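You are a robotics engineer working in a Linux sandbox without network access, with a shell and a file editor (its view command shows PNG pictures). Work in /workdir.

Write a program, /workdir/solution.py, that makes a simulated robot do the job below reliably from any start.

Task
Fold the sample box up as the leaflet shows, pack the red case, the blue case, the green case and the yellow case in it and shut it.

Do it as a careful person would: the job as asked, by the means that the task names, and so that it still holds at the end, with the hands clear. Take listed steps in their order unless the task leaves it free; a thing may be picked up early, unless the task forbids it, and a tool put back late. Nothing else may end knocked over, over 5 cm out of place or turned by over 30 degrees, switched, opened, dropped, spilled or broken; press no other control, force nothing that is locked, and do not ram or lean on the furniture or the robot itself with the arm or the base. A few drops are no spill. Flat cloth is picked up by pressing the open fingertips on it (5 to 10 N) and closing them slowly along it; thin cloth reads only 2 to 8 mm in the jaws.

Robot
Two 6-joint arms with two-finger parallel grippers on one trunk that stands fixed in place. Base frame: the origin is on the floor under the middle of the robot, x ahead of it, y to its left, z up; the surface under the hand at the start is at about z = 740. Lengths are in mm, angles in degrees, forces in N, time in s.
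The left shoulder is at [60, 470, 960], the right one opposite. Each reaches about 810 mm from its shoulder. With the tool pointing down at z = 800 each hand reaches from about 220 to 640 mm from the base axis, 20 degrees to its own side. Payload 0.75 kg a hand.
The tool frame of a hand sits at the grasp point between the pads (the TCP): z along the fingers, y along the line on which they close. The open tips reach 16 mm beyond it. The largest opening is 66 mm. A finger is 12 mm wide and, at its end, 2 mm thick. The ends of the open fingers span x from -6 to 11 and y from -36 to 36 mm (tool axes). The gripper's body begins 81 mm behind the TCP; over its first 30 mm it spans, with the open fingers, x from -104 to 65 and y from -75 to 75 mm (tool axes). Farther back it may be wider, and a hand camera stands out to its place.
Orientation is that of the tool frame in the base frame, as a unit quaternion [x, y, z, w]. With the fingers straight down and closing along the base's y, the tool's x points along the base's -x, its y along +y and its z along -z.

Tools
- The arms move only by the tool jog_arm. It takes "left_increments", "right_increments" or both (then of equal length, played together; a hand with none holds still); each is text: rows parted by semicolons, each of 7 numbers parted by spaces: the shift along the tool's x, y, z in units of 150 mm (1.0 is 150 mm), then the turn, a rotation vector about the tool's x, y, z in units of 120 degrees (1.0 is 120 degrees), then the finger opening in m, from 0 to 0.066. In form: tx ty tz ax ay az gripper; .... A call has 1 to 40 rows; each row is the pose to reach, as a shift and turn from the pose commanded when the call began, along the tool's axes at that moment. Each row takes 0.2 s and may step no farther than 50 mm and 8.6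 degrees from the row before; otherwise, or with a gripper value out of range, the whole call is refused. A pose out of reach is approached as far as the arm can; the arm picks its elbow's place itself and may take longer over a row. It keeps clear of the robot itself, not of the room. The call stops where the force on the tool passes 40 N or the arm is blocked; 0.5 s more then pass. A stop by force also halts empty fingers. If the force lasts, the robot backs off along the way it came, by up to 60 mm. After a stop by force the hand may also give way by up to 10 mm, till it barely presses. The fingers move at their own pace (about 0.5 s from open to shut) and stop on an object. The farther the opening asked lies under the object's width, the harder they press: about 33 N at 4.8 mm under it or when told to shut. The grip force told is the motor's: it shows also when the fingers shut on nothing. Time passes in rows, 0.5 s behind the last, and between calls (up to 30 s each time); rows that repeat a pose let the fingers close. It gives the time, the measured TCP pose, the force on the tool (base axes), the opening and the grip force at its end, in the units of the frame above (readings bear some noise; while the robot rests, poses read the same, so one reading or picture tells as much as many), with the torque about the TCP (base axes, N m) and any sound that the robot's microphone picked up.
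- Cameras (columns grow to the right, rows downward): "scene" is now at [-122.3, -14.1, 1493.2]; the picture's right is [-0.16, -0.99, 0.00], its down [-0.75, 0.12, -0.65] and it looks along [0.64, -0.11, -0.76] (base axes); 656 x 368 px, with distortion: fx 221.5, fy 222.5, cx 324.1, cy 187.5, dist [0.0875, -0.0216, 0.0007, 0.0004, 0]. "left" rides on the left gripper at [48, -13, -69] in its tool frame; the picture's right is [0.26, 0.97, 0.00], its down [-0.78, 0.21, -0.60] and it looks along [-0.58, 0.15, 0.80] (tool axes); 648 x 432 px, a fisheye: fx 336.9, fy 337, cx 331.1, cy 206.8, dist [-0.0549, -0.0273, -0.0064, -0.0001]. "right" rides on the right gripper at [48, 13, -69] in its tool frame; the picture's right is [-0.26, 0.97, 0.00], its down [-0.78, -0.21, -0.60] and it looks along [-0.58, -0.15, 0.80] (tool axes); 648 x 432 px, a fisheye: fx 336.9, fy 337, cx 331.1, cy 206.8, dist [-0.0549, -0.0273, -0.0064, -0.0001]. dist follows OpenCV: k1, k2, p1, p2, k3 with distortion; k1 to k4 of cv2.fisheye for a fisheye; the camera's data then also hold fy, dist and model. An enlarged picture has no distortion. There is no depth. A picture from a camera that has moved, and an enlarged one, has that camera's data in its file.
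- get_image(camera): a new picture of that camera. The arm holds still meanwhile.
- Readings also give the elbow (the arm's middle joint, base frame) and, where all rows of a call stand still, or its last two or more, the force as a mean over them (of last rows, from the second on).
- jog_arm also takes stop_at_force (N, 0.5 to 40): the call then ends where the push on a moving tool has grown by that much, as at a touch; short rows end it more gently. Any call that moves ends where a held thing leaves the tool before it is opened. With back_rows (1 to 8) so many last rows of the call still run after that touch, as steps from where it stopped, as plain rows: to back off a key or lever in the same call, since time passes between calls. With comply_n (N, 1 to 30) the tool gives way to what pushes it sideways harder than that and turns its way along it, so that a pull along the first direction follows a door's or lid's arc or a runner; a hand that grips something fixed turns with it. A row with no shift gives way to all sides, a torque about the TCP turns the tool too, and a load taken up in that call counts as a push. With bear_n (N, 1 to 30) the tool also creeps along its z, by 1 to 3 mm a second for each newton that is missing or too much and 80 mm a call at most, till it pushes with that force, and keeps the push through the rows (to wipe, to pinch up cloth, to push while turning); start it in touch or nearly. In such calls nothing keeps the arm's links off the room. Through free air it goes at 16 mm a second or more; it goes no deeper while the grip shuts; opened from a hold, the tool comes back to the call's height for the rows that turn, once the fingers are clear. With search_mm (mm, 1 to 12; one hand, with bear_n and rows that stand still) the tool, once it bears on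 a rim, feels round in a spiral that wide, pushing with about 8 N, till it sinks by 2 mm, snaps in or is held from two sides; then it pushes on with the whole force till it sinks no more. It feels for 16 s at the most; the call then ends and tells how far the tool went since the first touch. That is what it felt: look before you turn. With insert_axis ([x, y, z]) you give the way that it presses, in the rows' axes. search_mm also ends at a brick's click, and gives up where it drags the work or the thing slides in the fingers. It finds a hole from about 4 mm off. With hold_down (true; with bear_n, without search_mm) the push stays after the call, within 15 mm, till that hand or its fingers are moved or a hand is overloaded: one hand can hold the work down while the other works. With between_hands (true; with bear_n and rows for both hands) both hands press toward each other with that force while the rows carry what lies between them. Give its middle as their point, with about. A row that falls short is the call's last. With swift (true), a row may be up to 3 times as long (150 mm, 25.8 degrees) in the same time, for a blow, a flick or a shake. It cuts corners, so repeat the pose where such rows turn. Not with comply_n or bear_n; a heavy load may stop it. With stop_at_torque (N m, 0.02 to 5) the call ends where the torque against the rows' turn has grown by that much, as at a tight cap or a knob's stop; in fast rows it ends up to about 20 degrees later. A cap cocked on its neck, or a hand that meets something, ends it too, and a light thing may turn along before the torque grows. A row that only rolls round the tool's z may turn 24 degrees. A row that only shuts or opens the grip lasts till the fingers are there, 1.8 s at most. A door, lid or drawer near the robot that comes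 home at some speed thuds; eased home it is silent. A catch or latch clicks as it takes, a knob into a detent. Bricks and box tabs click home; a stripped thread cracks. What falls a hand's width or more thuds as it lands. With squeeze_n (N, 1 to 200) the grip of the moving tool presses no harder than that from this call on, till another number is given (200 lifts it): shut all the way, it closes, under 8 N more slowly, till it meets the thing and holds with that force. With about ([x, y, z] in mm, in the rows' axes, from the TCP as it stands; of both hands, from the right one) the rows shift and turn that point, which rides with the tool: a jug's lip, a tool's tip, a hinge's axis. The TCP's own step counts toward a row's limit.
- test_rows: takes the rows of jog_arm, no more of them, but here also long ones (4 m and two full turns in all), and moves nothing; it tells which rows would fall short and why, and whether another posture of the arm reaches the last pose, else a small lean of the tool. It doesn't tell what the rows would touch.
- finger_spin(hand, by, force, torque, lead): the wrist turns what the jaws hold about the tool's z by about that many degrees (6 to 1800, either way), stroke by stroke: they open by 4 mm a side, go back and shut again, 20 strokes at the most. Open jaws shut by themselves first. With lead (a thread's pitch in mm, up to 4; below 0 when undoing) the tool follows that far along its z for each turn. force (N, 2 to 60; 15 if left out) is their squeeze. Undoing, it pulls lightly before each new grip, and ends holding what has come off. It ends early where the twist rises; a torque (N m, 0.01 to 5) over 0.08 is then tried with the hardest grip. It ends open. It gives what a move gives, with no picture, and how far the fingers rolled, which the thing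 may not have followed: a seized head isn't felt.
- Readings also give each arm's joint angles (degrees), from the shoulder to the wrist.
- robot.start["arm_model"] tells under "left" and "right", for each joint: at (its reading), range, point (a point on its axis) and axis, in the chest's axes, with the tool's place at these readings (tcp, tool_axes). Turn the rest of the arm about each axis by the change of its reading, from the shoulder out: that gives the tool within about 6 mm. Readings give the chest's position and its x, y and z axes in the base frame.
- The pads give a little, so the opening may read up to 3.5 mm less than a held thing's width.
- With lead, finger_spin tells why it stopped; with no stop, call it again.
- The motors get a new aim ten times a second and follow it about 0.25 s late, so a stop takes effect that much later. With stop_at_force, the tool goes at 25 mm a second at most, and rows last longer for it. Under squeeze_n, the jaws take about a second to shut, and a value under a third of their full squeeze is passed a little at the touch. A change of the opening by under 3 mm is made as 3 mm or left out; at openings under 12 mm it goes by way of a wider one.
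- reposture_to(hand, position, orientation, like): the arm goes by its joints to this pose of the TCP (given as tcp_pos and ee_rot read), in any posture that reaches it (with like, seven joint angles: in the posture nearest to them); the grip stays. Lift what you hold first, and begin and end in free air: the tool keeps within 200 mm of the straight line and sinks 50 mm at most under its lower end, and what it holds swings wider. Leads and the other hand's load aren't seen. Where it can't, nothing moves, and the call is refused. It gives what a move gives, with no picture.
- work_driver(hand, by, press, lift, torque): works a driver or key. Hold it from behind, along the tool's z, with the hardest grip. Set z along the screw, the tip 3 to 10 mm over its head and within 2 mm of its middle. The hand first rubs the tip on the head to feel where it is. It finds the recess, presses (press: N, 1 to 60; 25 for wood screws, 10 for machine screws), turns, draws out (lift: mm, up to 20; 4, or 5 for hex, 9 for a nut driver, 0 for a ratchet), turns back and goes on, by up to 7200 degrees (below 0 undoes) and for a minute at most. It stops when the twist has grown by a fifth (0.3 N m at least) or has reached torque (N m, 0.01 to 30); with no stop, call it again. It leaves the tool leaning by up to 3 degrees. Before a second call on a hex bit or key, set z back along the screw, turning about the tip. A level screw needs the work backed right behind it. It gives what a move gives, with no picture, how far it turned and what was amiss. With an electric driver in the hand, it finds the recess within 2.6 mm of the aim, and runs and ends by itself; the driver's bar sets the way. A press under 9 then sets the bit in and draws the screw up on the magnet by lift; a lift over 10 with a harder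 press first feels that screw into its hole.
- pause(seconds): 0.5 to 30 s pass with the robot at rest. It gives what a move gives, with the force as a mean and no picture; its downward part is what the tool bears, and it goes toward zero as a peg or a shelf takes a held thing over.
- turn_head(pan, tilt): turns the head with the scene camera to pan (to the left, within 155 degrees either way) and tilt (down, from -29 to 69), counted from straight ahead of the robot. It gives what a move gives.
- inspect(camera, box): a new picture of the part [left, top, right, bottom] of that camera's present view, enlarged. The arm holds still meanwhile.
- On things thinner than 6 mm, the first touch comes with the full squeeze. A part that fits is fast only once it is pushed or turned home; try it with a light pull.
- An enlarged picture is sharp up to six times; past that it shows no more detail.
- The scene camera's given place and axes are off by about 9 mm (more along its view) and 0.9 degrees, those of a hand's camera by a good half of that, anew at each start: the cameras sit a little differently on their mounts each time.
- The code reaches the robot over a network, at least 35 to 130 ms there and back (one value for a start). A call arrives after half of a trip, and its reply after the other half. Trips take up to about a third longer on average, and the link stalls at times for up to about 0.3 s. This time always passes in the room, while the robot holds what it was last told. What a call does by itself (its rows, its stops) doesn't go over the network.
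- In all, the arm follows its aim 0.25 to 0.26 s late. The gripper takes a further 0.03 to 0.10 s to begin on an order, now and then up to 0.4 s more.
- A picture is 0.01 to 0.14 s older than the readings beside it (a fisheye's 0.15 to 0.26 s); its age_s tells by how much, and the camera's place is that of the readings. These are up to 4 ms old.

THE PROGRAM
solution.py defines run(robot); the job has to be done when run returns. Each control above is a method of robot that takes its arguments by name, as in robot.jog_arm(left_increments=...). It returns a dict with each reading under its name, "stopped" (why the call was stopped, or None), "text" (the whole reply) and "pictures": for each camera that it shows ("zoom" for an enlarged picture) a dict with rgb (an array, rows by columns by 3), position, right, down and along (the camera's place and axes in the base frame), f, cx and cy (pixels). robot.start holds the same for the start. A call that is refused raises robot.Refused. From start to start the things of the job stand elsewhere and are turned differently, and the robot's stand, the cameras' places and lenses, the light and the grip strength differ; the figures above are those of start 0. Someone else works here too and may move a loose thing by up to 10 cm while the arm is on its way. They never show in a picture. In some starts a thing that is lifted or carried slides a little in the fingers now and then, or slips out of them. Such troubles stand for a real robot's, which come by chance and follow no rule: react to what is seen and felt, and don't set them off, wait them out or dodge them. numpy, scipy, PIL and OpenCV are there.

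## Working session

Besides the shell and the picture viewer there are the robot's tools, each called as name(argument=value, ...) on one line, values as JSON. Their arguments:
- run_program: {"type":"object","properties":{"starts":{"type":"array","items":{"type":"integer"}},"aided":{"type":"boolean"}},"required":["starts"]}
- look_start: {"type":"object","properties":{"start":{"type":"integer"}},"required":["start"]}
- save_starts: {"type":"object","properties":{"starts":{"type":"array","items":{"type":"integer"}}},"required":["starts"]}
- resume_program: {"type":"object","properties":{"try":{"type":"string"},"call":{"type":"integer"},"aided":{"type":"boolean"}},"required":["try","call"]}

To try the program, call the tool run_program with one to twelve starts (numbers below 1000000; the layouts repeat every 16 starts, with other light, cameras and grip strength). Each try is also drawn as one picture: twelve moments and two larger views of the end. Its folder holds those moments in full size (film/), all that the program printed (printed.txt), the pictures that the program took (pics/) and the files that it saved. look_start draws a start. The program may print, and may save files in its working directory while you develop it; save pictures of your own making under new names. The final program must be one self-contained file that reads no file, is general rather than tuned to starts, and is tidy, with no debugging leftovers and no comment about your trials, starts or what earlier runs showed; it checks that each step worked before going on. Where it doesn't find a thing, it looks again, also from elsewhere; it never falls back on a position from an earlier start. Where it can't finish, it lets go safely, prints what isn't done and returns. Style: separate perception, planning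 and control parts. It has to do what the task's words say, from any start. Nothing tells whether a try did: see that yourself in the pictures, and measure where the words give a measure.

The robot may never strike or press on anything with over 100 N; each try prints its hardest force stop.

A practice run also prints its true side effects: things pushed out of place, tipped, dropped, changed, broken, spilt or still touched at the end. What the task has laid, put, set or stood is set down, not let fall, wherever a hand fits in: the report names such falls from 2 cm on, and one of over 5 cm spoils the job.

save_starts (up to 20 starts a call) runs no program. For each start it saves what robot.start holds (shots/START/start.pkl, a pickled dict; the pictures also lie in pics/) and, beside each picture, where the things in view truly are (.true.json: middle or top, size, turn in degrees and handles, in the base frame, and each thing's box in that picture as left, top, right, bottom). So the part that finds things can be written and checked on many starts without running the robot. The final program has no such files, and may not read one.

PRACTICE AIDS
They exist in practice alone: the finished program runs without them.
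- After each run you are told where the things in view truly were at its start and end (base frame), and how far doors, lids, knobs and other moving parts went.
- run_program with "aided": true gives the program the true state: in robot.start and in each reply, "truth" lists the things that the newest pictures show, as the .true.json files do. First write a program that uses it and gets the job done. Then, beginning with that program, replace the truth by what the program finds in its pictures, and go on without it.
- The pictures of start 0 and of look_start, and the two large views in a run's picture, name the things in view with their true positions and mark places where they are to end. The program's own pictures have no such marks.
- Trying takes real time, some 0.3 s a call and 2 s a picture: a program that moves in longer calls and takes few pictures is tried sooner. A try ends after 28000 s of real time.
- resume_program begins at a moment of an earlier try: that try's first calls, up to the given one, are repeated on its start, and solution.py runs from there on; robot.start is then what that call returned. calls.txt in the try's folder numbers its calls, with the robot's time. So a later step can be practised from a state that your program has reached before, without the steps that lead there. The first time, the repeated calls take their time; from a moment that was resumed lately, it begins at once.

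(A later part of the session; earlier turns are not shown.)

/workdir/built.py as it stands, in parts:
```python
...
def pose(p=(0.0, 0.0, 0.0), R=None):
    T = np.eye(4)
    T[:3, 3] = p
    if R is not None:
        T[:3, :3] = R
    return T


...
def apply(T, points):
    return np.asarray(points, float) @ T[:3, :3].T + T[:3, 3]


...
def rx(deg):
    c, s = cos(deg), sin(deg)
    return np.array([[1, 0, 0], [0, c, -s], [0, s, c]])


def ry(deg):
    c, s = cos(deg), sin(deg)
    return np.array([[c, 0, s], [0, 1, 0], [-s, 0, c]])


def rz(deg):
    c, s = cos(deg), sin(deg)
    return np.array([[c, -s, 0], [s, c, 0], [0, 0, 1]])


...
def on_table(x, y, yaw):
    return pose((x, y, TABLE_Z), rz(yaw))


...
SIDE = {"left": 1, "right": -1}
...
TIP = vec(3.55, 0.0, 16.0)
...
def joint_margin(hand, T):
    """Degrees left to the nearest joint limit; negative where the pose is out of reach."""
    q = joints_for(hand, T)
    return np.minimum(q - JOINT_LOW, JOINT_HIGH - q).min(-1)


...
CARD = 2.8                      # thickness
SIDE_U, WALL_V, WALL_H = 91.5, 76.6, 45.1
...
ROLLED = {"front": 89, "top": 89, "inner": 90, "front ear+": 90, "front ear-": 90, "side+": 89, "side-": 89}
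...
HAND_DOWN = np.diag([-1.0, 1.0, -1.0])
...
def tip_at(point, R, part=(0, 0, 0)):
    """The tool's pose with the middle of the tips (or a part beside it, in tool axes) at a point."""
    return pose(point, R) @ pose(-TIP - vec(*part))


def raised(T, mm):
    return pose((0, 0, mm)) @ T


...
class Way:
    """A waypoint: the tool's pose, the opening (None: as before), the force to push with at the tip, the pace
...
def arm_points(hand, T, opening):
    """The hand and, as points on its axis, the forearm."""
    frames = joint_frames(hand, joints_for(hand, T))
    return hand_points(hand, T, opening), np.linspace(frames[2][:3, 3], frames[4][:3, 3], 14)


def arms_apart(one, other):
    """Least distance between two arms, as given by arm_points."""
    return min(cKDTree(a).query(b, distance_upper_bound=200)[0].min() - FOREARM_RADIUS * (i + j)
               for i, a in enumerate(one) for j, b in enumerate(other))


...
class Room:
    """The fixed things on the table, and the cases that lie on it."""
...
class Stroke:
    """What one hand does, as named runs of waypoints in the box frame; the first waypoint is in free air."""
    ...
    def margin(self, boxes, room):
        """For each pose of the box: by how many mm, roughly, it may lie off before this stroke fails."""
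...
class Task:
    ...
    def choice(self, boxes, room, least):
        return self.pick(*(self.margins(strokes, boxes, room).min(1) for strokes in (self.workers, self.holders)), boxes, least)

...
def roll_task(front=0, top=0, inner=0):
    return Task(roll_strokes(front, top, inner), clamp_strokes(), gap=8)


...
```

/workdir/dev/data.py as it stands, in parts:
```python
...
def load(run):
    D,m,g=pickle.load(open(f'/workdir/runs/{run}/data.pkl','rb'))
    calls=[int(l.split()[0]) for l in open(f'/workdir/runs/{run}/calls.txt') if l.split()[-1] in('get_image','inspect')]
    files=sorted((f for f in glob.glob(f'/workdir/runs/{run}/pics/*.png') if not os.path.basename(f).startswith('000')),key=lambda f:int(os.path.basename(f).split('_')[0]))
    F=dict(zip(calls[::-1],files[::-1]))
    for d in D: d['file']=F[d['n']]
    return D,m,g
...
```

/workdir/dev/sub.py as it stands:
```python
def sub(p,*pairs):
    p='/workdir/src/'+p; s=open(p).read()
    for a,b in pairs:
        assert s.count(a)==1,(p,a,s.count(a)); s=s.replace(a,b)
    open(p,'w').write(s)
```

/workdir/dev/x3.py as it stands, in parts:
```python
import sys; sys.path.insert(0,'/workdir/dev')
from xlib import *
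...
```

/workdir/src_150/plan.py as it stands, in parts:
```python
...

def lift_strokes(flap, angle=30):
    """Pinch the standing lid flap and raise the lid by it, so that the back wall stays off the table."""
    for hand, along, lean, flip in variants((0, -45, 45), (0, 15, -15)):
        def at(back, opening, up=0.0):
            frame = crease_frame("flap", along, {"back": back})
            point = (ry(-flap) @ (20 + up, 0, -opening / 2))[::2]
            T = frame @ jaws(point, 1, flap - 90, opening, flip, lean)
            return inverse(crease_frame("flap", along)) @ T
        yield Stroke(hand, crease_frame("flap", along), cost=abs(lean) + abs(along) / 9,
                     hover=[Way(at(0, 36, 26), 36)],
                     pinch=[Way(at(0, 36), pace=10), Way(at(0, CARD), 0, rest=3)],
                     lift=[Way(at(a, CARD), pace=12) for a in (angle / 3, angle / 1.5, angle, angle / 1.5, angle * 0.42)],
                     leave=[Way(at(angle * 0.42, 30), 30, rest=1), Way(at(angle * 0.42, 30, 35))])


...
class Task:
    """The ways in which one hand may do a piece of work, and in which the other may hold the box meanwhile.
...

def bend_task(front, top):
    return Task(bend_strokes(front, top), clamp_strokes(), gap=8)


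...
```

```bash
cd /workdir && cat src/control.py; ls runs/146_start4003/ runs/147* runs/148* runs/149* | head -60
```

```text
from track import *

# ======================================================================================
# Control
# ======================================================================================

HAND_DOWN = np.diag([-1.0, 1.0, -1.0])
SLIPPED = "left the tool"       # the robot's words when something has slipped from between the fingers
PRESSED_IN = 0.6                # how much lower a fingertip reads when it presses hard


class Stopped(Failed):
    """The robot ended a move by itself."""


def tip_at(point, R, part=(0, 0, 0)):
    """The tool's pose with the middle of the tips (or a part beside it, in tool axes) at a point."""
    return pose(point, R) @ pose(-TIP - vec(*part))


def raised(T, mm):
    return pose((0, 0, mm)) @ T


def raised_to(T, height):
    return raised(T, max(0.0, height - apply(T, TIP)[2]))


class Hand:
    """One arm: what it was told, what it reads, and how its joints trail their command."""

    def __init__(self, name, start, estimate):
        self.name, self.estimate = name, estimate
        self.command = self.goal = None
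        self.grip = WIDE_OPEN
        self.trim = np.zeros((2, 6))        # learnt lag of each joint, turning down and up
        self.sense = np.zeros(6)            # which way each joint last turned
        self.force = np.zeros(3)
        self.touches = 0
        self.take(start)

    def take(self, reply):
        self.read = tool_reading(reply, self.name)
        self.width = reply[self.name + "_grip_width"]
        self.felt = vec(*reply[self.name + "_contact_force"])

    @property
    def tool(self):
        return self.estimate.tool(self.name, self.read)

    @property
    def tip(self):
        return apply(self.tool, TIP)

    def commands(self, steps):
        """The poses to command so that the tool goes through these (pose, force) steps, in spite of
        its sag and of the dead band of its joints."""
        q_now = joints_for(self.name, self.read if self.force @ self.force < 1 else self.read_goal)
        commands, self.turned = [], np.zeros(6, bool)
        for tool, force in steps:
            q = self.estimate.joints(self.name, tool)
            frames = joint_frames(self.name, q)
            sag, band = sag_and_friction(frames)
            push = JOINT_GIVE * joint_torques(frames, apply(tool, TIP), force)
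            bearing_down = (np.abs(push) > 0.3) & (force @ force > 50)
            moves = np.abs(q - q_now) > np.where(bearing_down, 0.6, 0.05)
            self.sense = np.where(moves, np.sign(q - q_now), np.where(bearing_down, np.sign(push), self.sense))
            self.turned |= moves
            q_now = np.where(moves, q, q_now)
            lag = self.sense * band * np.where(bearing_down, 0.5, 1) + np.where(self.sense > 0, self.trim[1], self.trim[0])
            commands.append(tool_at(self.name, q - sag + lag + push))
        self.read_goal = tool_at(self.name, q)
        return commands

    def slacken(self):
        """After a stop the arm is told to stay where it is."""
        q = joints_for(self.name, self.read)
        self.command = tool_at(self.name, q - sag_and_friction(joint_frames(self.name, q))[0])
        self.goal, self.force = self.tool, np.zeros(3)

    def feel_table(self):
        """While the tip presses on flat card: learn by how much its height is off."""
        miss = self.tip[2] - apply(self.goal, TIP)[2] + PRESSED_IN
        if abs(miss) < (2.5 if self.touches else 7):
            self.touches += 1
            self.estimate.lift[self.name] -= miss * max(1 / self.touches, 0.4)

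    def learn(self):
        """After a free move: take part of what each joint fell short into its lag."""
        short = self.estimate.joints(self.name, self.goal) - joints_for(self.name, self.read)
        for j in np.flatnonzero(self.turned & (np.abs(short) < 1.5)):
            row = int(self.sense[j] > 0)
            gain = 0.6 if short[j] * self.sense[j] > 0 else 0.3
            self.trim[row, j] = np.clip(self.trim[row, j] + gain * short[j], -0.6, 0.6)


class Way:
    """A waypoint: the tool's pose, the opening (None: as before), the force to push with at the tip, the pace
    in mm a row, the rows to rest there, and whether the opening is asked for at once instead of bit by bit."""

    def __init__(self, tool, grip=None, force=(0, 0, 0), pace=20.0, rest=0, snap=False):
        self.tool, self.grip, self.force, self.pace, self.rest, self.snap = tool, grip, vec(*force), pace, rest, snap

    def seen_from(self, T):
        return Way(T @ self.tool, self.grip, T[:3, :3] @ self.force, self.pace, self.rest, self.snap)


class Motion:
    """Moves one or both hands through waypoints given as true poses."""

    def __init__(self, robot, estimate):
        self.robot = robot
        self.hands = {name: Hand(name, robot.start, estimate) for name in SIDE}
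        self.clicks = 0

    def take(self, reply):
        for hand in self.hands.values():
            hand.take(reply)
        self.reply = reply
        self.clicks += (reply.get("heard") or "").count("click")
        return reply

    def pause(self, seconds):
        self.take(self.robot.pause(seconds=seconds))

    def command(self, tools, carrying=False):
        """Command poses outright, hand after hand; both hands anew if card slips from the fingers meanwhile."""
        for _ in range(5):
            for name, tool in tools.items():
                orientation = Rotation.from_matrix(tool[:3, :3]).as_quat().tolist()
                try:
                    self.take(self.robot.reposture_to(hand=name, position=tool[:3, 3].tolist(), orientation=orientation))
                except self.robot.Refused as refusal:
                    self.halt(str(refusal))
                self.hands[name].command = tool
                if self.reply["stopped"]:
                    break
            else:
                return
            if carrying or SLIPPED not in self.reply["stopped"]:
                break
            tools = {name: hand.command for name, hand in self.hands.items() if name not in tools and hand.command is not None} | tools
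        self.halt(self.reply["stopped"])

    def halt(self, reason):
        for hand in self.hands.values():
            hand.slacken()
        raise Stopped(reason)

    def reposture(self, name, tool):
        self.command({name: tool})
        self.hands[name].goal, self.hands[name].force = self.hands[name].tool, np.zeros(3)

    def regain(self, name):
        """Take up the command of a stopped hand just above where it is. False if the arm does not get there."""
        with contextlib.suppress(Stopped):
            self.reposture(name, raised(self.hands[name].read, 8))
            return True
        return False

    def steps(self, paths):
        """Cut waypoints, played together, into rows of (pose, force, opening) for each hand."""
        last = {n: Way(self.hands[n].goal, self.hands[n].grip, self.hands[n].force) for n in paths}
        rows = {n: [] for n in paths}
        for ways in zip(*paths.values()):
            count = 1
            for name, way in zip(paths, ways):
                mm, degrees = gap_between(last[name].tool, way.tool)
                count = max(count, int(np.ceil(max(mm / way.pace, degrees / min(6.0, way.pace * 0.6)))))
            rest = max(way.rest for way in ways)
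            for name, way in zip(paths, ways):
                a = last[name]
                grip = a.grip if way.grip is None else way.grip
                for k in range(1, count + rest + 1):
                    f = min(k / count, 1.0)
                    tool = blend(a.tool @ pose(TIP), way.tool @ pose(TIP), f) @ pose(-TIP)
                    rows[name].append((tool, a.force + f * (way.force - a.force), a.grip + max(f, way.snap) * (grip - a.grip)))
                last[name] = Way(way.tool, grip, way.force)
        return rows

    def run(self, paths, free=False, carrying=False, **options):
        """paths: for each hand that moves, its waypoints. free: nothing is touched at their end."""
        rows = self.steps(paths)
        poses, grips = {}, {}
        for name, steps in rows.items():
            hand = self.hands[name]
            poses[name] = hand.commands([step[:2] for step in steps])
            grips[name] = [step[2] for step in steps]
            hand.goal, hand.force = steps[-1][:2]
        self.play(poses, grips, options, carrying)
        for name in paths if free else ():
            hand = self.hands[name]
            if (vec(*gap_between(hand.goal, hand.tool)) > (16, 4)).any():
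                print("   RESYNC", name, gap_between(hand.goal, hand.tool))  # dev
                self.command({name: hand.command}, carrying)
            hand.learn()

    def play(self, poses, grips, options, carrying=False):
        """Send commanded poses, with rows put in where a step would be too long. Card that slips from
        between the fingers ends a call and slackens both arms; the rest is then sent again."""
        todo = [{name: (poses[name][k], grips[name][k]) for name in poses} for k in range(len(next(iter(poses.values()))))]
        while todo:
            rows, last = [], {name: self.hands[name].command for name in poses}
            for step in todo:
                gaps = np.array([gap_between(last[name], step[name][0]) for name in poses])
                count = int(np.ceil(max((gaps / (45.0, 8.0)).max(), 1e-6)))
                rows += [{name: (blend(last[name], step[name][0], i / count), step[name][1]) for name in poses}
                         for i in range(1, count + 1)]
                last = {name: step[name][0] for name in poses}
            batch, texts = rows[:40], {}
            for name in poses:
                hand = self.hands[name]
                numbers = [np.r_[nudge_of(inverse(hand.command) @ row[name][0]) / ([150] * 3 + [120] * 3),
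                                 np.clip(row[name][1], 0, WIDE_OPEN) / 1000] for row in batch]
                texts[name + "_increments"] = ";".join(" ".join("%.6f" % v for v in row) for row in numbers)
                hand.command, hand.grip = batch[-1][name]
            stopped = self.take(self.robot.jog_arm(**texts, **options))["stopped"]
            if "out of reach" in self.reply["text"]:
                stopped = "a pose was out of reach"
                print([l for l in self.reply["text"].split("\n") if "out of reach" in l])  # dev
            todo = rows[40:]
            if stopped:
                if carrying or SLIPPED not in stopped:
                    self.halt(stopped)
                print("   (", stopped, ")")  # dev
                done = re.search(r"row (\d+)", stopped)
                done = int(done.group(1)) if done else len(batch)
                self.command({name: rows[done - 1][name][0] if name in poses else self.hands[name].command
                              for name in sorted(SIDE, key=lambda n: n in poses)})
                todo = rows[done:]

    def move(self, name, *ways, free=False, **options):
        self.run({name: list(ways)}, free, **options)

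    def settle(self, name, tolerance=1.0, tries=4, **options):
        """Close in on the goal in free air."""
        hand = self.hands[name]
        for _ in range(tries):
            if np.linalg.norm(hand.tip - apply(hand.goal, TIP)) < tolerance:
                break
            self.move(name, Way(hand.goal), free=True, **options)
runs/146_start4003/:
calls.txt
cp_111.pkl
cp_136.pkl
cp_163.pkl
cp_191.pkl
cp_214.pkl
cp_239.pkl
cp_262.pkl
cp_287.pkl
cp_308.pkl
cp_331.pkl
cp_351.pkl
cp_385.pkl
cp_422.pkl
cp_462.pkl
cp_500.pkl
cp_541.pkl
cp_57.pkl
cp_81.pkl
cp_back_ear+.pkl
cp_back_ear-.pkl
cp_end.pkl
cp_front_ear+.pkl
cp_front_ear-.pkl
cp_side+.pkl
cp_side-.pkl
cp_survey.pkl
data.pkl
film
film.png
out.txt
pics
printed.txt
solution.py

runs/147_start4003:
calls.txt
cp_end.pkl
cp_pinched.pkl
cp_swung.pkl
data.pkl
film
film.png
out.txt
pics
printed.txt
sheet.png
solution.py

runs/148_start4003:
calls.txt
cp_end.pkl
data.pkl
film
film.png
out.txt
pics
printed.txt
solution.py
```

```bash
cd /workdir && cat dev/harness.py | head -120; grep -n "FINGER_SECTIONS" -A6 src/armmodel.py src/vision.py | head -30; grep -n "def hand_body_solids" -A14 src/*.py; grep -n "def find_route" -A28 src/plan.py; cat runs/149_start4003/out.txt | cut -c1-170 | head -70
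```

```text
import sys, os, pickle, time, builtins, traceback
sys.path.insert(0,'/workdir/src')
from skills import *
np.set_printoptions(precision=1, suppress=True, linewidth=170)
OUT=open('out.txt','w')
def log(*a): builtins._print(*[round(float(v),2) if isinstance(v,(float,np.floating)) else v for v in a],file=OUT,flush=True)
if not hasattr(builtins,'_print'): builtins._print=builtins.print
builtins.print=log
TRUE={'front wall':'front','wall top':'top','inner wall':'inner','back wall':'back','lid':'lid','lid flap':'flap'}
for w,t in (('left','-'),('right','+')):
    TRUE.update({w+' side':'side'+t,w+' front ear':'front ear'+t,w+' back ear':'back ear'+t,w+' lid wing':'wing'+t})
class Proxy:
    def __init__(s,robot,n=0): s.r=robot; s.n=n; s.start=robot.start; s.Refused=robot.Refused; s.truth={}; s.fresh={}; s.note(robot.start); s.hist=[]
    def note(s,r):
        s.fresh={}
        for t in r.get('truth',[]): s.truth[t['name']]=t; s.fresh[t['name']]=t
    def __getattr__(s,k):
        f=getattr(s.r,k)
        def g(**kw):
            s.n+=1; r=f(**kw); s.note(r); return r
        return g
    def angles(s): return {TRUE[n[11:]]:round(t['now'],1) for n,t in s.fresh.items() if n[11:] in TRUE and n.startswith('sample box')}
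    def box(s):
        t=s.fresh.get('sample box'); return t and (t['centre'],t['yaw'],t['tilt'])
def checkpoint(c,name):
    r=c.robot; c.robot=c.motion.robot=None
    for p in [getattr(c,'overview',None),*c.estimate.lenses.values()]:
        if p: p['rgb']=np.zeros((*p['rgb'].shape[:2],0),'u1')
    pickle.dump((c,r.n),open(f'cp_{name}.pkl','wb')); c.robot=c.motion.robot=r
    if not name.isdigit(): log('CHECKPOINT',name,'call',r.n)
def restore(robot,path):
    c,n=pickle.load(open('/workdir/runs/'+path,'rb')); c.robot=c.motion.robot=Proxy(robot,n); CELL.append(c)
    c.estimate.__dict__.setdefault('lift',dict.fromkeys(SIDE,0.0))
    c.estimate.__dict__.setdefault('lenses',{h:robot.start['pictures'].get(h) for h in SIDE} if 'pictures' in robot.start else {})
    c.estimate.__dict__.setdefault('offsets',np.zeros(12))
    for h in c.hands.values(): h.__dict__.setdefault('touches',0)
    for k in ('searched','astray'): c.__dict__.setdefault(k,{})
    c.__dict__.setdefault('made',collections.Counter()); c.__dict__.setdefault('drawings',[])
    return c
CELL=[]
def _expect(self,hinge,angle,spread):
    i=self.ANGLES.start+HINGES.index(hinge); self.reset(slice(i,i+1),angle,[spread])
Estimate.expect=_expect
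SHOTS=[]
def shot(c,label='',cam='scene',pts=None):
    if cam=='scene': pic=c.zoom(c.corners() if pts is None else pts,8)
    else: pic=c.picture(cam)
    im=cv2.resize((255*(pic['rgb']/255)**.75).astype('u1'),(520,320),interpolation=cv2.INTER_AREA).copy(); cv2.putText(im,label,(5,18),0,.55,(255,255,0),2); SHOTS.append(im)
    S=SHOTS[-9:]; S=S+[im*0]*(-len(S)%3)
    cv2.imwrite('sheet.png',np.vstack([np.hstack(S[i:i+3]) for i in range(0,len(S),3)])[...,::-1])
def state(c,h,label=''):
    H=c.hands[h]; B=inverse(c.estimate.box)
    log(label,h,'tip',apply(B,H.tip),'goal',apply(B@H.goal,TIP),'F',B[:3,:3]@H.felt,'w',H.width,{k:v for k,v in c.robot.angles().items() if abs(v)>.25},c.robot.box())
def guarded(f):
    def run(robot):
        try: f(robot)
        except Exception: log(traceback.format_exc())
        if CELL: checkpoint(CELL[-1],'end')
    return run
def sync(c,label='',show=False):
    """box pose from the scene camera, hinge angles from the truth"""
    est=c.estimate
    pic=c.zoom(c.corners(),10)
    for n,t in c.robot.truth.items():
        if n[11:] in TRUE and n.startswith('sample box'): est.expect(TRUE[n[11:]],t['now'],0.05)
    est.box_may_have_moved(8,3)
    r=est.see_box('scene',pic,c.solids(),(24,16,10,6,4,3,3))
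    print('sync',label,int(r[0]),r[1],est.x[est.BOX],c.robot.box(),' '.join('%s:%d'%(k.replace('front ear','fe').replace('back ear','be'),round(v)) for k,v in est.angles.items() if abs(v)>1.6))
    if show: keep(pic,label)
    return est.box
def keep(pic,label):
    im=cv2.resize((255*(pic['rgb']/255)**.75).astype('u1'),(520,320),interpolation=cv2.INTER_AREA).copy(); cv2.putText(im,label,(5,18),0,.55,(255,255,0),2); SHOTS.append(im)
    S=SHOTS[-9:]; S=S+[im*0]*(-len(S)%3)
    cv2.imwrite('sheet.png',np.vstack([np.hstack(S[i:i+3]) for i in range(0,len(S),3)])[...,::-1])
def cheat(c):
    b=c.robot.truth['sample box']; c.estimate.reset(c.estimate.BOX,(b['centre'][0]+4,b['centre'][1]+1,b['yaw']),(3,3,1))
SERVO=[]
_take=Motion.take
def take(self,reply):
    _take(self,reply)
    for n,h in self.hands.items():
        if h.command is not None and not reply.get('stopped'): SERVO.append((n,h.command.copy(),h.read.copy(),h.felt.copy(),vec(*reply[n+'_moment']),vec(*reply[n+'_joint angles'])))
    return reply
WATCH=[]
def peek(c,names):
    c.zoom(c.corners(names),2); A=c.robot.angles()
    return {n:A.get(n) for n in names} if len(names)<2 else [A.get(n) for n in names]+[c.robot.box() and c.robot.box()[0][:2]]
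def note(c,stroke,run):
    H=c.hands[stroke.hand]; C=inverse(c.estimate.box@stroke.frame)
    print('  ',stroke.hand[0],run,'tip',apply(C,H.tip),'off',apply(C,H.tip)-apply(C@H.goal,TIP),'F',C[:3,:3]@H.felt,'w',H.width,c.motion.reply[stroke.hand+'_grasp_force'],c.motion.reply.get('heard') or '',peek(c,WATCH) if WATCH else '')
DATA=[]
LIGHT=[]
GROUPS=(['side+','front ear+','back ear+'],['front','top','inner'],['side-','front ear-','back ear-'],['back','lid','wing+','wing-','flap'])
def true_angles(c): return {TRUE[n[11:]]:t['now'] for n,t in c.robot.truth.items() if n[11:] in TRUE and n.startswith('sample box')}
def record(c,cam,pic,hinges,hand):
    est=c.estimate
    DATA.append(dict(cam=cam,n=c.robot.n,pic={k:v for k,v in pic.items() if k!='rgb'},hinges=hinges,hand=hand,x=est.x.copy(),cov=est.cov.copy(),solids=c.solids()+(c.drawings if cam=='scene' else []),
        angles=true_angles(c),box=c.robot.truth.get('sample box'),offsets=est.offsets.copy(),cases=dict(c.room.cases),tools={h.name:(h.read,h.width) for h in c.hands.values()}))
    pickle.dump((DATA,est.mount,c.gains),open('data.pkl','wb'))
def short(A): return ' '.join('%s:%d'%(k.replace('front ear','fe').replace('back ear','be'),round(v)) for k,v in A.items() if abs(v)>1.6)
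_view=Cell.view
def view(c,name,points):
    V=_view(c,name,points); record(c,name,V.whole,*getattr(c,'asked',((),False))); return V
_init=View.__init__
def vinit(s,name,picture,*a): _init(s,name,picture,*a); s.whole=picture
View.__init__=vinit
def observe(c,*hinges,place_only=False):
    est=c.estimate; c.asked=(hinges,place_only)
    if hinges and not LIGHT:
        for names in GROUPS: c.zoom(c.corners(names),2)
    t0=time.process_time()
    Cell.observe(c,*hinges,place_only=place_only)
    if LIGHT and 'front' in hinges:
        for names in GROUPS[:3]: c.zoom(c.corners(names),2)
    if 'sample box' not in c.robot.truth: return
    b=c.robot.truth['sample box']; t=vec(*b['centre'][:2],b['yaw'])
    if not hasattr(c,'bias'): c.bias=est.x[est.BOX]-t
    A=true_angles(c); E=est.angles; d=est.x[est.BOX]-t-c.bias
    old=getattr(c,'said',{}); ch=[k for k,v in A.items() if (abs(v-E[k])>4 and (abs(v-old.get(k,(0,0))[0])>2.5 or abs(E[k]-old.get(k,(0,0))[1])>2.5)) or k in hinges or ('front' in hinges and ('side' in k or 'front ear' in k))]
    if hinges or not place_only or np.abs(d*(1,1,2)).max()>3:
src/vision.py:48:FINGER_SECTIONS = ((16, (-1.6, 8.7), (0, 1.5)), (-10, (-10.5, 14.2), (2.3, 12)), (-36, (-19, 19.5), (4.6, 23)),
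src/vision.py-49-                   (-44, (-23, 25), (5.3, 25)), (-54, (-26, 29), (6, 26.5)), (-81, (-20, 22), (6.5, 27)))
src/vision.py-50-
src/vision.py-51-
src/vision.py-52-def finger_solids(opening):
src/vision.py-53-    """Convex pieces of both fingers, as corner points in the tool frame."""
src/vision.py-54-    solids = []
--
src/vision.py:56:        rings = [block(x, s * (opening / 2 + vec(*y)), (z,)) for z, x, y in FINGER_SECTIONS]
src/vision.py-57-        solids += [np.vstack(pair) for pair in zip(rings, rings[1:])]
src/vision.py-58-    return solids
src/vision.py-59-
src/vision.py-60-
src/vision.py-61-def hand_body_solids(hand):
src/vision.py-62-    return [block((-32, 36), (-75, 75), (-81, -114)), block((40, 70), (-SIDE[hand] * 3, -SIDE[hand] * 30), (-68, -100)),
src/vision.py:61:def hand_body_solids(hand):
src/vision.py-62-    return [block((-32, 36), (-75, 75), (-81, -114)), block((40, 70), (-SIDE[hand] * 3, -SIDE[hand] * 30), (-68, -100)),
src/vision.py-63-            block((-104, -30), (-26, 26), (-88, -150)), block((-32, 32), (-32, 32), (-114, -225))]
src/vision.py-64-
src/vision.py-65-
src/vision.py-66-def arm_solids(hand, tool, opening):
src/vision.py-67-    """Convex pieces of a whole arm in the base frame."""
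src/vision.py-68-    frames = joint_frames(hand, joints_for(hand, tool))
src/vision.py-69-    solids = [apply(tool, solid) for solid in finger_solids(opening) + hand_body_solids(hand)]
src/vision.py-70-    solids.append(apply(frames[2], block((-40, 330), (-48, 48), (-36, 36))))
src/vision.py-71-    solids.append(apply(frames[1], block((-36, 85), (-55, 55), (-40, 335))))
src/vision.py-72-    return solids
src/vision.py-73-
src/vision.py-74-
src/vision.py-75-def blot_out(mask, picture, solid):
588:def find_route(hand, start, goal, height, room_at):
589-    """Poses that lift a hand, carry it over and lower it. room_at(pose) is below 0 where it would be too near to something."""
590-    best = (-np.inf,)
591-    for top in TABLE_Z + height + np.array([0, 60, 120]):
592-        a, b = raised_to(start, top), raised_to(goal, top)
593-        enough = min(0, room_at(a) - 3, room_at(b) - 3) if top == TABLE_Z + height else 0
594-        detours = [[pose(rz(azimuth) @ (130, 0, 0)) @ end] for azimuth in range(0, 360, 45) for end in (b, a)]
595-        for detour in [[]] + detours:
596-            corners = [a, *detour, b]
597-            poses = [a] + [T for pair in zip(corners, corners[1:]) for T in sweep_between(hand, *pair)]
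598-            least = 0.0
599-            for T in poses:
600-                least = min(least, room_at(T), 20 * joint_margin(hand, T))
601-                if least < min(best[0], -8):
602-                    break
603-            if least >= max(enough, -8):
604-                return poses + [goal]
605-            if least > best[0]:
606-                best = (least, poses + [goal])
607-    return best[1]
608-
609-
610-def case_picks(case, opening, room_at):
611-    """The ways to take a case between two upright faces: the hand, the tool's pose, and that pose in a frame of the
612-    case that has its x on the line of closing. room_at(hand, pose, opening) is below 0 too near to something."""
613-    middle = apply(case, CASE_MIDDLE)
614-    frames = [case @ pose(R=rz(quarter)) for quarter in (0, 90, 180, 270)]
615-    for lean, hand, frame in itertools.product(CASE_LEANS, SIDE, frames):
616-        pick = pose(middle - CASE_MIDDLE, rz(heading(frame[:, 0]))) @ case_grip(lean)
   l reach tip [10.1 -1.4  8.4] off [ 0.2 -1.4  1.1] F [-1.   2.2  1.5] w 35.0 0.1  
   l pinch tip [0.2 0.1 5.8] off [ 0.3  0.1 -0.7] F [ 2.9 -2.8 -0.4] w 2.2 19.8  
   l press tip [-0.6  0.7  5.4] off [-0.5  0.7  1.6] F [ 3.4 -3.8 17.3] w 2.2 19.8  
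   r stand tip [-13.3  -0.6  35.1] off [ 0.3 -0.6 -2.8] F [ 5.  -4.1  3.4] w 48.5 2.0  
   r roll tip [-13.5  -1.2  17.6] off [-3.3 -1.2  3.9] F [ 5.7 -4.   7.7] w 28.1 2.8  
   swing tip [-10.1  -1.1  15.5] tilt 6 F [-3.7  1.3 -0.2] w 21.8 19.8  f 88.9 t 96.2 i 61.9 tab x -23.4 z 3.0
   pinch tip [-9.7 -1.2 16.9] tilt -1 F [-4.7  1.7 -2.2] w 18.7 18.9  f 88.6 t 93.4 i 66.2 tab x -22.3 z 3.0
   again tip [-9.2 -1.3 15.1] tilt -1 F [-0.1 -2.3 12.9] w 19.7 20.0  f 88.6 t 93.6 i 66.0 tab x -22.3 z 3.0
   rock tip [-8.4 -2.  17.5] tilt 13 F [ 5.1 -4.4  5.5] w 22.8 19.8  f 90.6 t 86.1 i 74.3 tab x -21.8 z 2.8
   pinch tip [-4.4 -1.7 18.3] tilt -0 F [ 0.6 -1.1  3.3] w 8.4 20.3  f 90.0 t 70.1 i 110.0 tab x -6.2 z 2.3
   ease tip [-4.6 -1.  17.6] tilt -0 F [ 3.9 -7.   8.7] w 9.1 7.0  f 89.8 t 76.7 i 103.6 tab x -6.3 z 1.6
   ease tip [-4.7 -0.6 16.3] tilt 0 F [ 4.  -5.8  6.6] w 9.1 4.8 click, click f 89.8 t 80.1 i 100.4 tab x -6.2 z 1.2
   open tip [-5.3  2.8 13.8] tilt -0 F [ 1.5 -2.4  1.1] w 28.3 0.1  f 89.5 t 80.1 i 98.9 tab x -7.4 z 1.2
   r leave tip [-5.7  0.3 63. ] off [-1.5  0.3  1. ] F [ 0.  -0.5 -1.3] w 28.3 0.0  
   l leave tip [ 3.4  1.  55. ] off [1.5 1.  0. ] F [-0.6 -0.2 -1.2] w 20.2 0.0  
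sync 432 [367. -32.   7.] err [-0.1 -0.9 -0.4]  inner:87/99 top:90/80 fe-:94/90 front:88/90 fe+:83/90 side+:91/92 side-:88/89
Measured: front 88, top 90, inner 87 degrees.
   r press tip [ -1.7 -73.   47. ] off [-1.7 -0.9 -0.9] F [ 0.5 -0.5 28.5] w 19.9 0.1  
   r leave tip [ -0.2 -70.7  74.2] off [-0.2  1.4  1.3] F [-0.  -1.2 -1.7] w 20.2 0.0  
sync 447 [367. -31.   7.] err [ 0.2 -0.5 -0.2]  inner:88/90 top:90/89 fe-:94/90 front:89/89 fe+:90/90 side+:91/92 side-:88/89
Measured: front 89, top 90, inner 88 degrees.
CHECKPOINT end call 447
```

```bash
cd /workdir && cat > /tmp/s1.py <<'E'
import sys,time; sys.path.insert(0,'/workdir/src')
from skills import *
import pickle
np.set_printoptions(precision=1, suppress=True, linewidth=170)
c,n=pickle.load(open('/workdir/runs/146_start4003/cp_385.pkl','rb'))
room=Room(c.room.distances,{})
angles={**c.estimate.angles,**ROLLED}
def cands(hand):
    for along,la,lc,flip,yaw in itertools.product((50,65,78),(20,35,50),(-15,0,15,30),(1,-1),(0,)):
        for s in (1,-1):
            R=rx(-lc)@ry(s*la)@rz(90*flip+yaw)@HAND_DOWN
            T=tip_at((s*along,-WALL_V+4.5,WALL_H+CARD),R)
            yield (s*along,la,lc,flip),T
for place in [(367,-32,7),(405,-26,10),(380,-80,-8),(350,20,0),(420,-60,0),(340,-40,15)]:
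    box=on_table(*place)
    for task in (roll_task(),roll_task(52,58,58)):
        ch=task.choice(box[None],room,4)
        if not ch: print(place,'none'); continue
        w,h=ch
        Tw=box@w.runs['pinch'][0].tool
        print(place,w.hand,'z',Tw[:3,2],'x',Tw[:3,0],'holder',apply(h.runs['press'][-1].tool,TIP))
        A=arm_points(w.hand,Tw,9)
        res=[]
        for key,T in cands(h.hand):
            jm=joint_margin(h.hand,box@T)
            if jm<2: continue
            ap=arms_apart(A,arm_points(h.hand,box@T,0))
            st=Stroke(h.hand,hover=[Way(T,0)])
            res.append((round(ap),round(jm),round(st.margin(box[None],room)[0]),key))
        res.sort(reverse=True); print('   ',len([r for r in res if r[0]>8 and r[2]>0]),res[:5]); print('   ',[r for r in res if r[0]>8 and r[2]>0][:12])
E
python3 /tmp/s1.py
```

```text
(367, -32, 7) right z [ 0.  0. -1.] x [-1.  -0.1  0. ] holder [91.4 18.   5.3]
    2 [(34, 2, -2, (-78, 50, 15, -1)), (33, 10, -41, (-78, 50, 30, 1)), (33, 4, -40, (-78, 50, 15, 1)), (32, 9, -33, (-78, 50, 30, -1)), (24, 2, -2, (-65, 50, 15, -1))]
    [(10, 11, 10, (-78, 20, 15, -1)), (9, 20, 4, (-78, 20, 30, -1))]
(367, -32, 7) right z [ 0.  0. -1.] x [-1.  -0.1  0. ] holder [91.4 18.   5.3]
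    2 [(34, 2, -2, (-78, 50, 15, -1)), (33, 10, -41, (-78, 50, 30, 1)), (33, 4, -40, (-78, 50, 15, 1)), (32, 9, -33, (-78, 50, 30, -1)), (24, 2, -2, (-65, 50, 15, -1))]
    [(10, 11, 10, (-78, 20, 15, -1)), (9, 20, 4, (-78, 20, 30, -1))]
(405, -26, 10) right z [ 0.  0. -1.] x [-1.  -0.2  0. ] holder [-91.4  18.    5.3]
    12 [(33, 7, -5, (-78, 50, 30, 1)), (32, 6, 7, (-78, 50, 30, -1)), (23, 7, 8, (-65, 50, 30, 1)), (23, 5, 5, (-78, 35, 15, -1)), (22, 14, 16, (-78, 35, 30, 1))]
    [(32, 6, 7, (-78, 50, 30, -1)), (23, 7, 8, (-65, 50, 30, 1)), (23, 5, 5, (-78, 35, 15, -1)), (22, 14, 16, (-78, 35, 30, 1)), (22, 14, 16, (-78, 35, 30, -1)), (21, 6, 9, (-65, 50, 30, -1)), (12, 4, 4, (-65, 35, 15, -1)), (10, 13, 29, (-65, 35, 30, -1)), (10, 7, 12, (-78, 20, 15, -1)), (10, 7, 11, (-50, 50, 30, 1)), (9, 17, 43, (-78, 20, 30, -1)), (9, 14, 29, (-65, 35, 30, 1))]
(405, -26, 10) right z [ 0.  0. -1.] x [-1.  -0.2  0. ] holder [-91.4  18.    5.3]
    12 [(33, 7, -5, (-78, 50, 30, 1)), (32, 6, 7, (-78, 50, 30, -1)), (23, 7, 8, (-65, 50, 30, 1)), (23, 5, 5, (-78, 35, 15, -1)), (22, 14, 16, (-78, 35, 30, 1))]
    [(32, 6, 7, (-78, 50, 30, -1)), (23, 7, 8, (-65, 50, 30, 1)), (23, 5, 5, (-78, 35, 15, -1)), (22, 14, 16, (-78, 35, 30, 1)), (22, 14, 16, (-78, 35, 30, -1)), (21, 6, 9, (-65, 50, 30, -1)), (12, 4, 4, (-65, 35, 15, -1)), (10, 13, 29, (-65, 35, 30, -1)), (10, 7, 12, (-78, 20, 15, -1)), (10, 7, 11, (-50, 50, 30, 1)), (9, 17, 43, (-78, 20, 30, -1)), (9, 14, 29, (-65, 35, 30, 1))]
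(380, -80, -8) right z [ 0.  0. -1.] x [-1.   0.1  0. ] holder [-91.4  18.    5.3]
    3 [(34, 6, -37, (-78, 50, 15, -1)), (33, 12, -36, (-78, 50, 30, 1)), (33, 8, -37, (-78, 50, 15, 1)), (32, 12, -36, (-78, 50, 30, -1)), (24, 5, -25, (-65, 50, 15, -1))]
    [(10, 8, 16, (-78, 20, 15, -1)), (9, 17, 15, (-78, 20, 30, -1)), (9, 5, 6, (-78, 20, 15, 1))]
(380, -80, -8) right z [ 0.  0. -1.] x [-1.   0.1  0. ] holder [-91.4  18.    5.3]
    3 [(34, 6, -37, (-78, 50, 15, -1)), (33, 12, -36, (-78, 50, 30, 1)), (33, 8, -37, (-78, 50, 15, 1)), (32, 12, -36, (-78, 50, 30, -1)), (24, 5, -25, (-65, 50, 15, -1))]
    [(10, 8, 16, (-78, 20, 15, -1)), (9, 17, 15, (-78, 20, 30, -1)), (9, 5, 6, (-78, 20, 15, 1))]
(350, 20, 0) right z [ 0.  0. -1.] x [-1.  0.  0.] holder [91.4 18.   5.3]
    0 [(34, 19, -56, (-78, 50, 15, -1)), (34, 15, -56, (-78, 50, 0, 1)), (34, 14, -56, (-78, 50, 0, -1)), (33, 22, -56, (-78, 50, 30, 1)), (33, 20, -56, (-78, 50, 15, 1))]
    []
(350, 20, 0) right z [ 0.  0. -1.] x [-1.  0.  0.] holder [91.4 18.   5.3]
    0 [(34, 19, -56, (-78, 50, 15, -1)), (34, 15, -56, (-78, 50, 0, 1)), (34, 14, -56, (-78, 50, 0, -1)), (33, 22, -56, (-78, 50, 30, 1)), (33, 20, -56, (-78, 50, 15, 1))]
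    []
(420, -60, 0) right z [ 0.  0. -1.] x [-1.  0.  0.] holder [-91.4  18.    5.3]
    11 [(33, 8, 14, (-78, 50, 30, 1)), (33, 2, -2, (-78, 50, 15, 1)), (32, 7, 13, (-78, 50, 30, -1)), (23, 8, 14, (-65, 50, 30, 1)), (23, 4, 4, (-78, 35, 15, -1))]
    [(33, 8, 14, (-78, 50, 30, 1)), (32, 7, 13, (-78, 50, 30, -1)), (23, 8, 14, (-65, 50, 30, 1)), (23, 4, 4, (-78, 35, 15, -1)), (22, 14, 26, (-78, 35, 30, 1)), (22, 13, 26, (-78, 35, 30, -1)), (21, 7, 12, (-65, 50, 30, -1)), (10, 12, 28, (-65, 35, 30, -1)), (10, 7, 12, (-50, 50, 30, 1)), (9, 14, 34, (-78, 20, 30, -1)), (9, 13, 21, (-65, 35, 30, 1))]
(420, -60, 0) right z [ 0.  0. -1.] x [-1.  0.  0.] holder [-91.4  18.    5.3]
    11 [(33, 8, 14, (-78, 50, 30, 1)), (33, 2, -2, (-78, 50, 15, 1)), (32, 7, 13, (-78, 50, 30, -1)), (23, 8, 14, (-65, 50, 30, 1)), (23, 4, 4, (-78, 35, 15, -1))]
    [(33, 8, 14, (-78, 50, 30, 1)), (32, 7, 13, (-78, 50, 30, -1)), (23, 8, 14, (-65, 50, 30, 1)), (23, 4, 4, (-78, 35, 15, -1)), (22, 14, 26, (-78, 35, 30, 1)), (22, 13, 26, (-78, 35, 30, -1)), (21, 7, 12, (-65, 50, 30, -1)), (10, 12, 28, (-65, 35, 30, -1)), (10, 7, 12, (-50, 50, 30, 1)), (9, 14, 34, (-78, 20, 30, -1)), (9, 13, 21, (-65, 35, 30, 1))]
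(340, -40, 15) right z [ 0.  0. -1.] x [-1.  -0.3  0. ] holder [91.4 18.   5.3]
    0 [(22, 11, -49, (-78, 35, 30, 1)), (22, 10, -44, (-78, 35, 30, -1)), (10, 10, -31, (-65, 35, 30, -1)), (10, 4, -9, (-78, 20, 15, -1)), (9, 17, -23, (-78, 20, 30, 1))]
    []
(340, -40, 15) right z [ 0.  0. -1.] x [-1.  -0.3  0. ] holder [91.4 18.   5.3]
    0 [(22, 11, -49, (-78, 35, 30, 1)), (22, 10, -44, (-78, 35, 30, -1)), (10, 10, -31, (-65, 35, 30, -1)), (10, 4, -9, (-78, 20, 15, -1)), (9, 17, -23, (-78, 20, 30, 1))]
    []
```

```bash
cd /workdir && python3 - <<'E'
import sys; sys.path.insert(0,'/workdir/dev')
from sub import sub
sub('plan.py',('''def lift_strokes(flap, angle=30):''','''def ridge_end_strokes():
    """Press the top of the wall down near an end, leaning away from the hand that pinches its middle."""
    for hand, end, lean, slant, flip in itertools.product(SIDE, (1, -1), (28, 38, 48), (0, 30, 50, -30, -50), (1, -1)):
        R = rz(end * slant) @ ry(end * lean) @ rz(90 * flip) @ HAND_DOWN
        T = tip_at((end * 74, -WALL_V + 6, WALL_H + CARD + 1), R)
        aside = pose((0, 45 * SIDE[hand], 24)) @ T
        yield Stroke(hand, cost=(lean + abs(slant)) / 5, hover=[Way(aside, 0)], over=[Way(raised(T, 14), pace=12)],
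                     press=[Way(T, force=(0, 0, -14), pace=4, rest=2)], harder=[Way(T, force=(0, 0, -28), pace=4, rest=3)],
                     leave=[Way(T, pace=4), Way(raised(T, 14), pace=8), Way(aside, pace=12)])


def lift_strokes(flap, angle=30):'''),
('''def bend_task(front, top):''','''def seat_task(*pinchers):
    """One hand presses the wall down while the other keeps it pinched, as in one of these strokes."""
    return Task(ridge_end_strokes(), [Stroke(s.hand, press=[Way(s.runs["pinch"][0].tool, 0)]) for s in pinchers], gap=7)


def bend_task(front, top):'''))
E
cat > /tmp/s2.py <<'E'
import sys,time; sys.path.insert(0,'/workdir/src')
from skills import *
import pickle
np.set_printoptions(precision=1, suppress=True, linewidth=170)
c,n=pickle.load(open('/workdir/runs/146_start4003/cp_385.pkl','rb'))
room=Room(c.room.distances,{})
for place in [(367,-32,7),(405,-26,10),(380,-80,-8),(350,20,0),(420,-60,0),(340,-40,15),(390,-120,0),(390,60,0),(380,-30,-15)]:
    box=on_table(*place)
    ch=roll_task().choice(box[None],room,4)
    if not ch: print(place,'none'); continue
    w,h=ch
    for sh in (0,25):
        t0=time.time()
        w2=Stroke(w.hand,pose((sh,0,0)),**w.runs)
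        task=seat_task(w2); s=task.choice(box[None],room,0)
        if s:
            T=s[0].runs['press'][0].tool
            print(place,sh,s[0].hand,apply(T,TIP),T[:3,2]*10,'margin',s[0].margin(box[None],room),'apart',task.apart(*s),round(time.time()-t0,2))
        else: print(place,sh,'no presser')
E
python3 /tmp/s2.py; sed -n 560,587p src/plan.py | head -5; grep -n "def find_place" -A34 src/plan.py
```

```text
(367, -32, 7) 0 no presser
(367, -32, 7) 25 left [-74.  -70.6  48.9] [ 3.  -3.6 -8.8] margin [18.3] apart 14.715861728058384 0.14
(405, -26, 10) 0 left [-74.  -70.6  48.9] [ 5.3 -3.1 -7.9] margin [21.5] apart 9.375625970401055 0.13
(405, -26, 10) 25 left [-74.  -70.6  48.9] [ 3.  -3.6 -8.8] margin [31.9] apart 20.674756751270593 0.14
(380, -80, -8) 0 no presser
(380, -80, -8) 25 left [-74.  -70.6  48.9] [ 3.  -3.6 -8.8] margin [27.5] apart 20.674756751270593 0.17
(350, 20, 0) 0 no presser
(350, 20, 0) 25 no presser
(420, -60, 0) 0 left [-74.  -70.6  48.9] [ 5.3 -3.1 -7.9] margin [23.4] apart 8.60197985104965 0.15
(420, -60, 0) 25 left [-74.  -70.6  48.9] [ 5.3 -3.1 -7.9] margin [23.4] apart 32.394604586893884 0.16
(340, -40, 15) 0 no presser
(340, -40, 15) 25 no presser
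(390, -120, 0) 0 no presser
(390, -120, 0) 25 left [-74.  -70.6  48.9] [ 4.8 -5.7 -6.7] margin [15.6] apart 29.993537706903737 0.16
(390, 60, 0) none
(380, -30, -15) 0 no presser
(380, -30, -15) 25 left [-74.  -70.6  48.9] [ 3.  -3.6 -8.8] margin [33.6] apart 14.715861728058384 0.17
def find_place(task, later, box, angles, room, first_yaw):
    """Where to slide the box to for a task, and for as many of the later ones as may be."""
    yaw = heading(box[:, 0])
    yaws = {yaw} | {y for y in first_yaw + np.arange(-24, 25, 8.0) if abs(y) < max(abs(yaw), 10) and abs(y - yaw) > 4}
    places = np.array(list(itertools.product(np.arange(280, 490, 12.5), np.arange(-215, 130, 15.0), yaws)))
560:def find_place(task, later, box, angles, room, first_yaw):
561-    """Where to slide the box to for a task, and for as many of the later ones as may be."""
562-    yaw = heading(box[:, 0])
563-    yaws = {yaw} | {y for y in first_yaw + np.arange(-24, 25, 8.0) if abs(y) < max(abs(yaw), 10) and abs(y - yaw) > 4}
564-    places = np.array(list(itertools.product(np.arange(280, 490, 12.5), np.arange(-215, 130, 15.0), yaws)))
565-    boxes = np.array([on_table(*place) for place in places])
566-    blank = blank_shadow(angles)
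567-    keep = (room.clearance(boxes, blank) > 8) & (task.margins(task.workers, boxes, room).max(0) >= 8)
568-    places, boxes = places[keep], boxes[keep]
569-    if not len(boxes):
570-        raise Failed("there is no place where the hands reach the box")
571-    blocked = room.in_the_way(boxes, blank, 24)
572-    passable = np.ones(len(boxes), bool)
573-    for f in np.linspace(0, 1, 8)[1:-1]:
574-        between = slide_between(box, boxes, f)
575-        passable &= room.clearance(between, blank) > min(room.clearance(box[None], blank)[0] - 2, 4)
576-        blocked |= room.in_the_way(between, blank, 8)
577-    cost = (0.5 * np.linalg.norm(places[:, :2] - box[:2, 3], axis=1) + 2 * np.abs(places[:, 2]) + 70 * blocked.sum(1)
578-            + 4 * np.maximum(22 - task.margins(task.workers, boxes, room).max(0), 0))
579-    for rank, other in enumerate(later):
580-        cost += 50 / (1 + rank / 3) * (other.margins(other.workers, boxes, room).max(0) < 14)
581-    order = [k for k in np.argsort(cost) if passable[k]]
582-    for least in (14, 8):
583-        for first in range(0, len(order), 120):
584-            batch = order[first:first + 120]
585-            for k, chosen in zip(batch, task.choices(boxes[batch], room, least)):
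586-                if chosen:
587-                    return boxes[k]
588-    raise Failed("there is no place where the hands reach the box")
589-
590-
591-def sweep_between(hand, a, b):
592-    """Poses from a to b with the tip on a straight line, turned as the joints would turn."""
593-    q, tips = [joints_for(hand, T) for T in (a, b)], [apply(T, TIP) for T in (a, b)]
594-    count = int(max(np.abs(q[1] - q[0]).max() / 20, np.linalg.norm(tips[1] - tips[0]) / 45)) + 1
```

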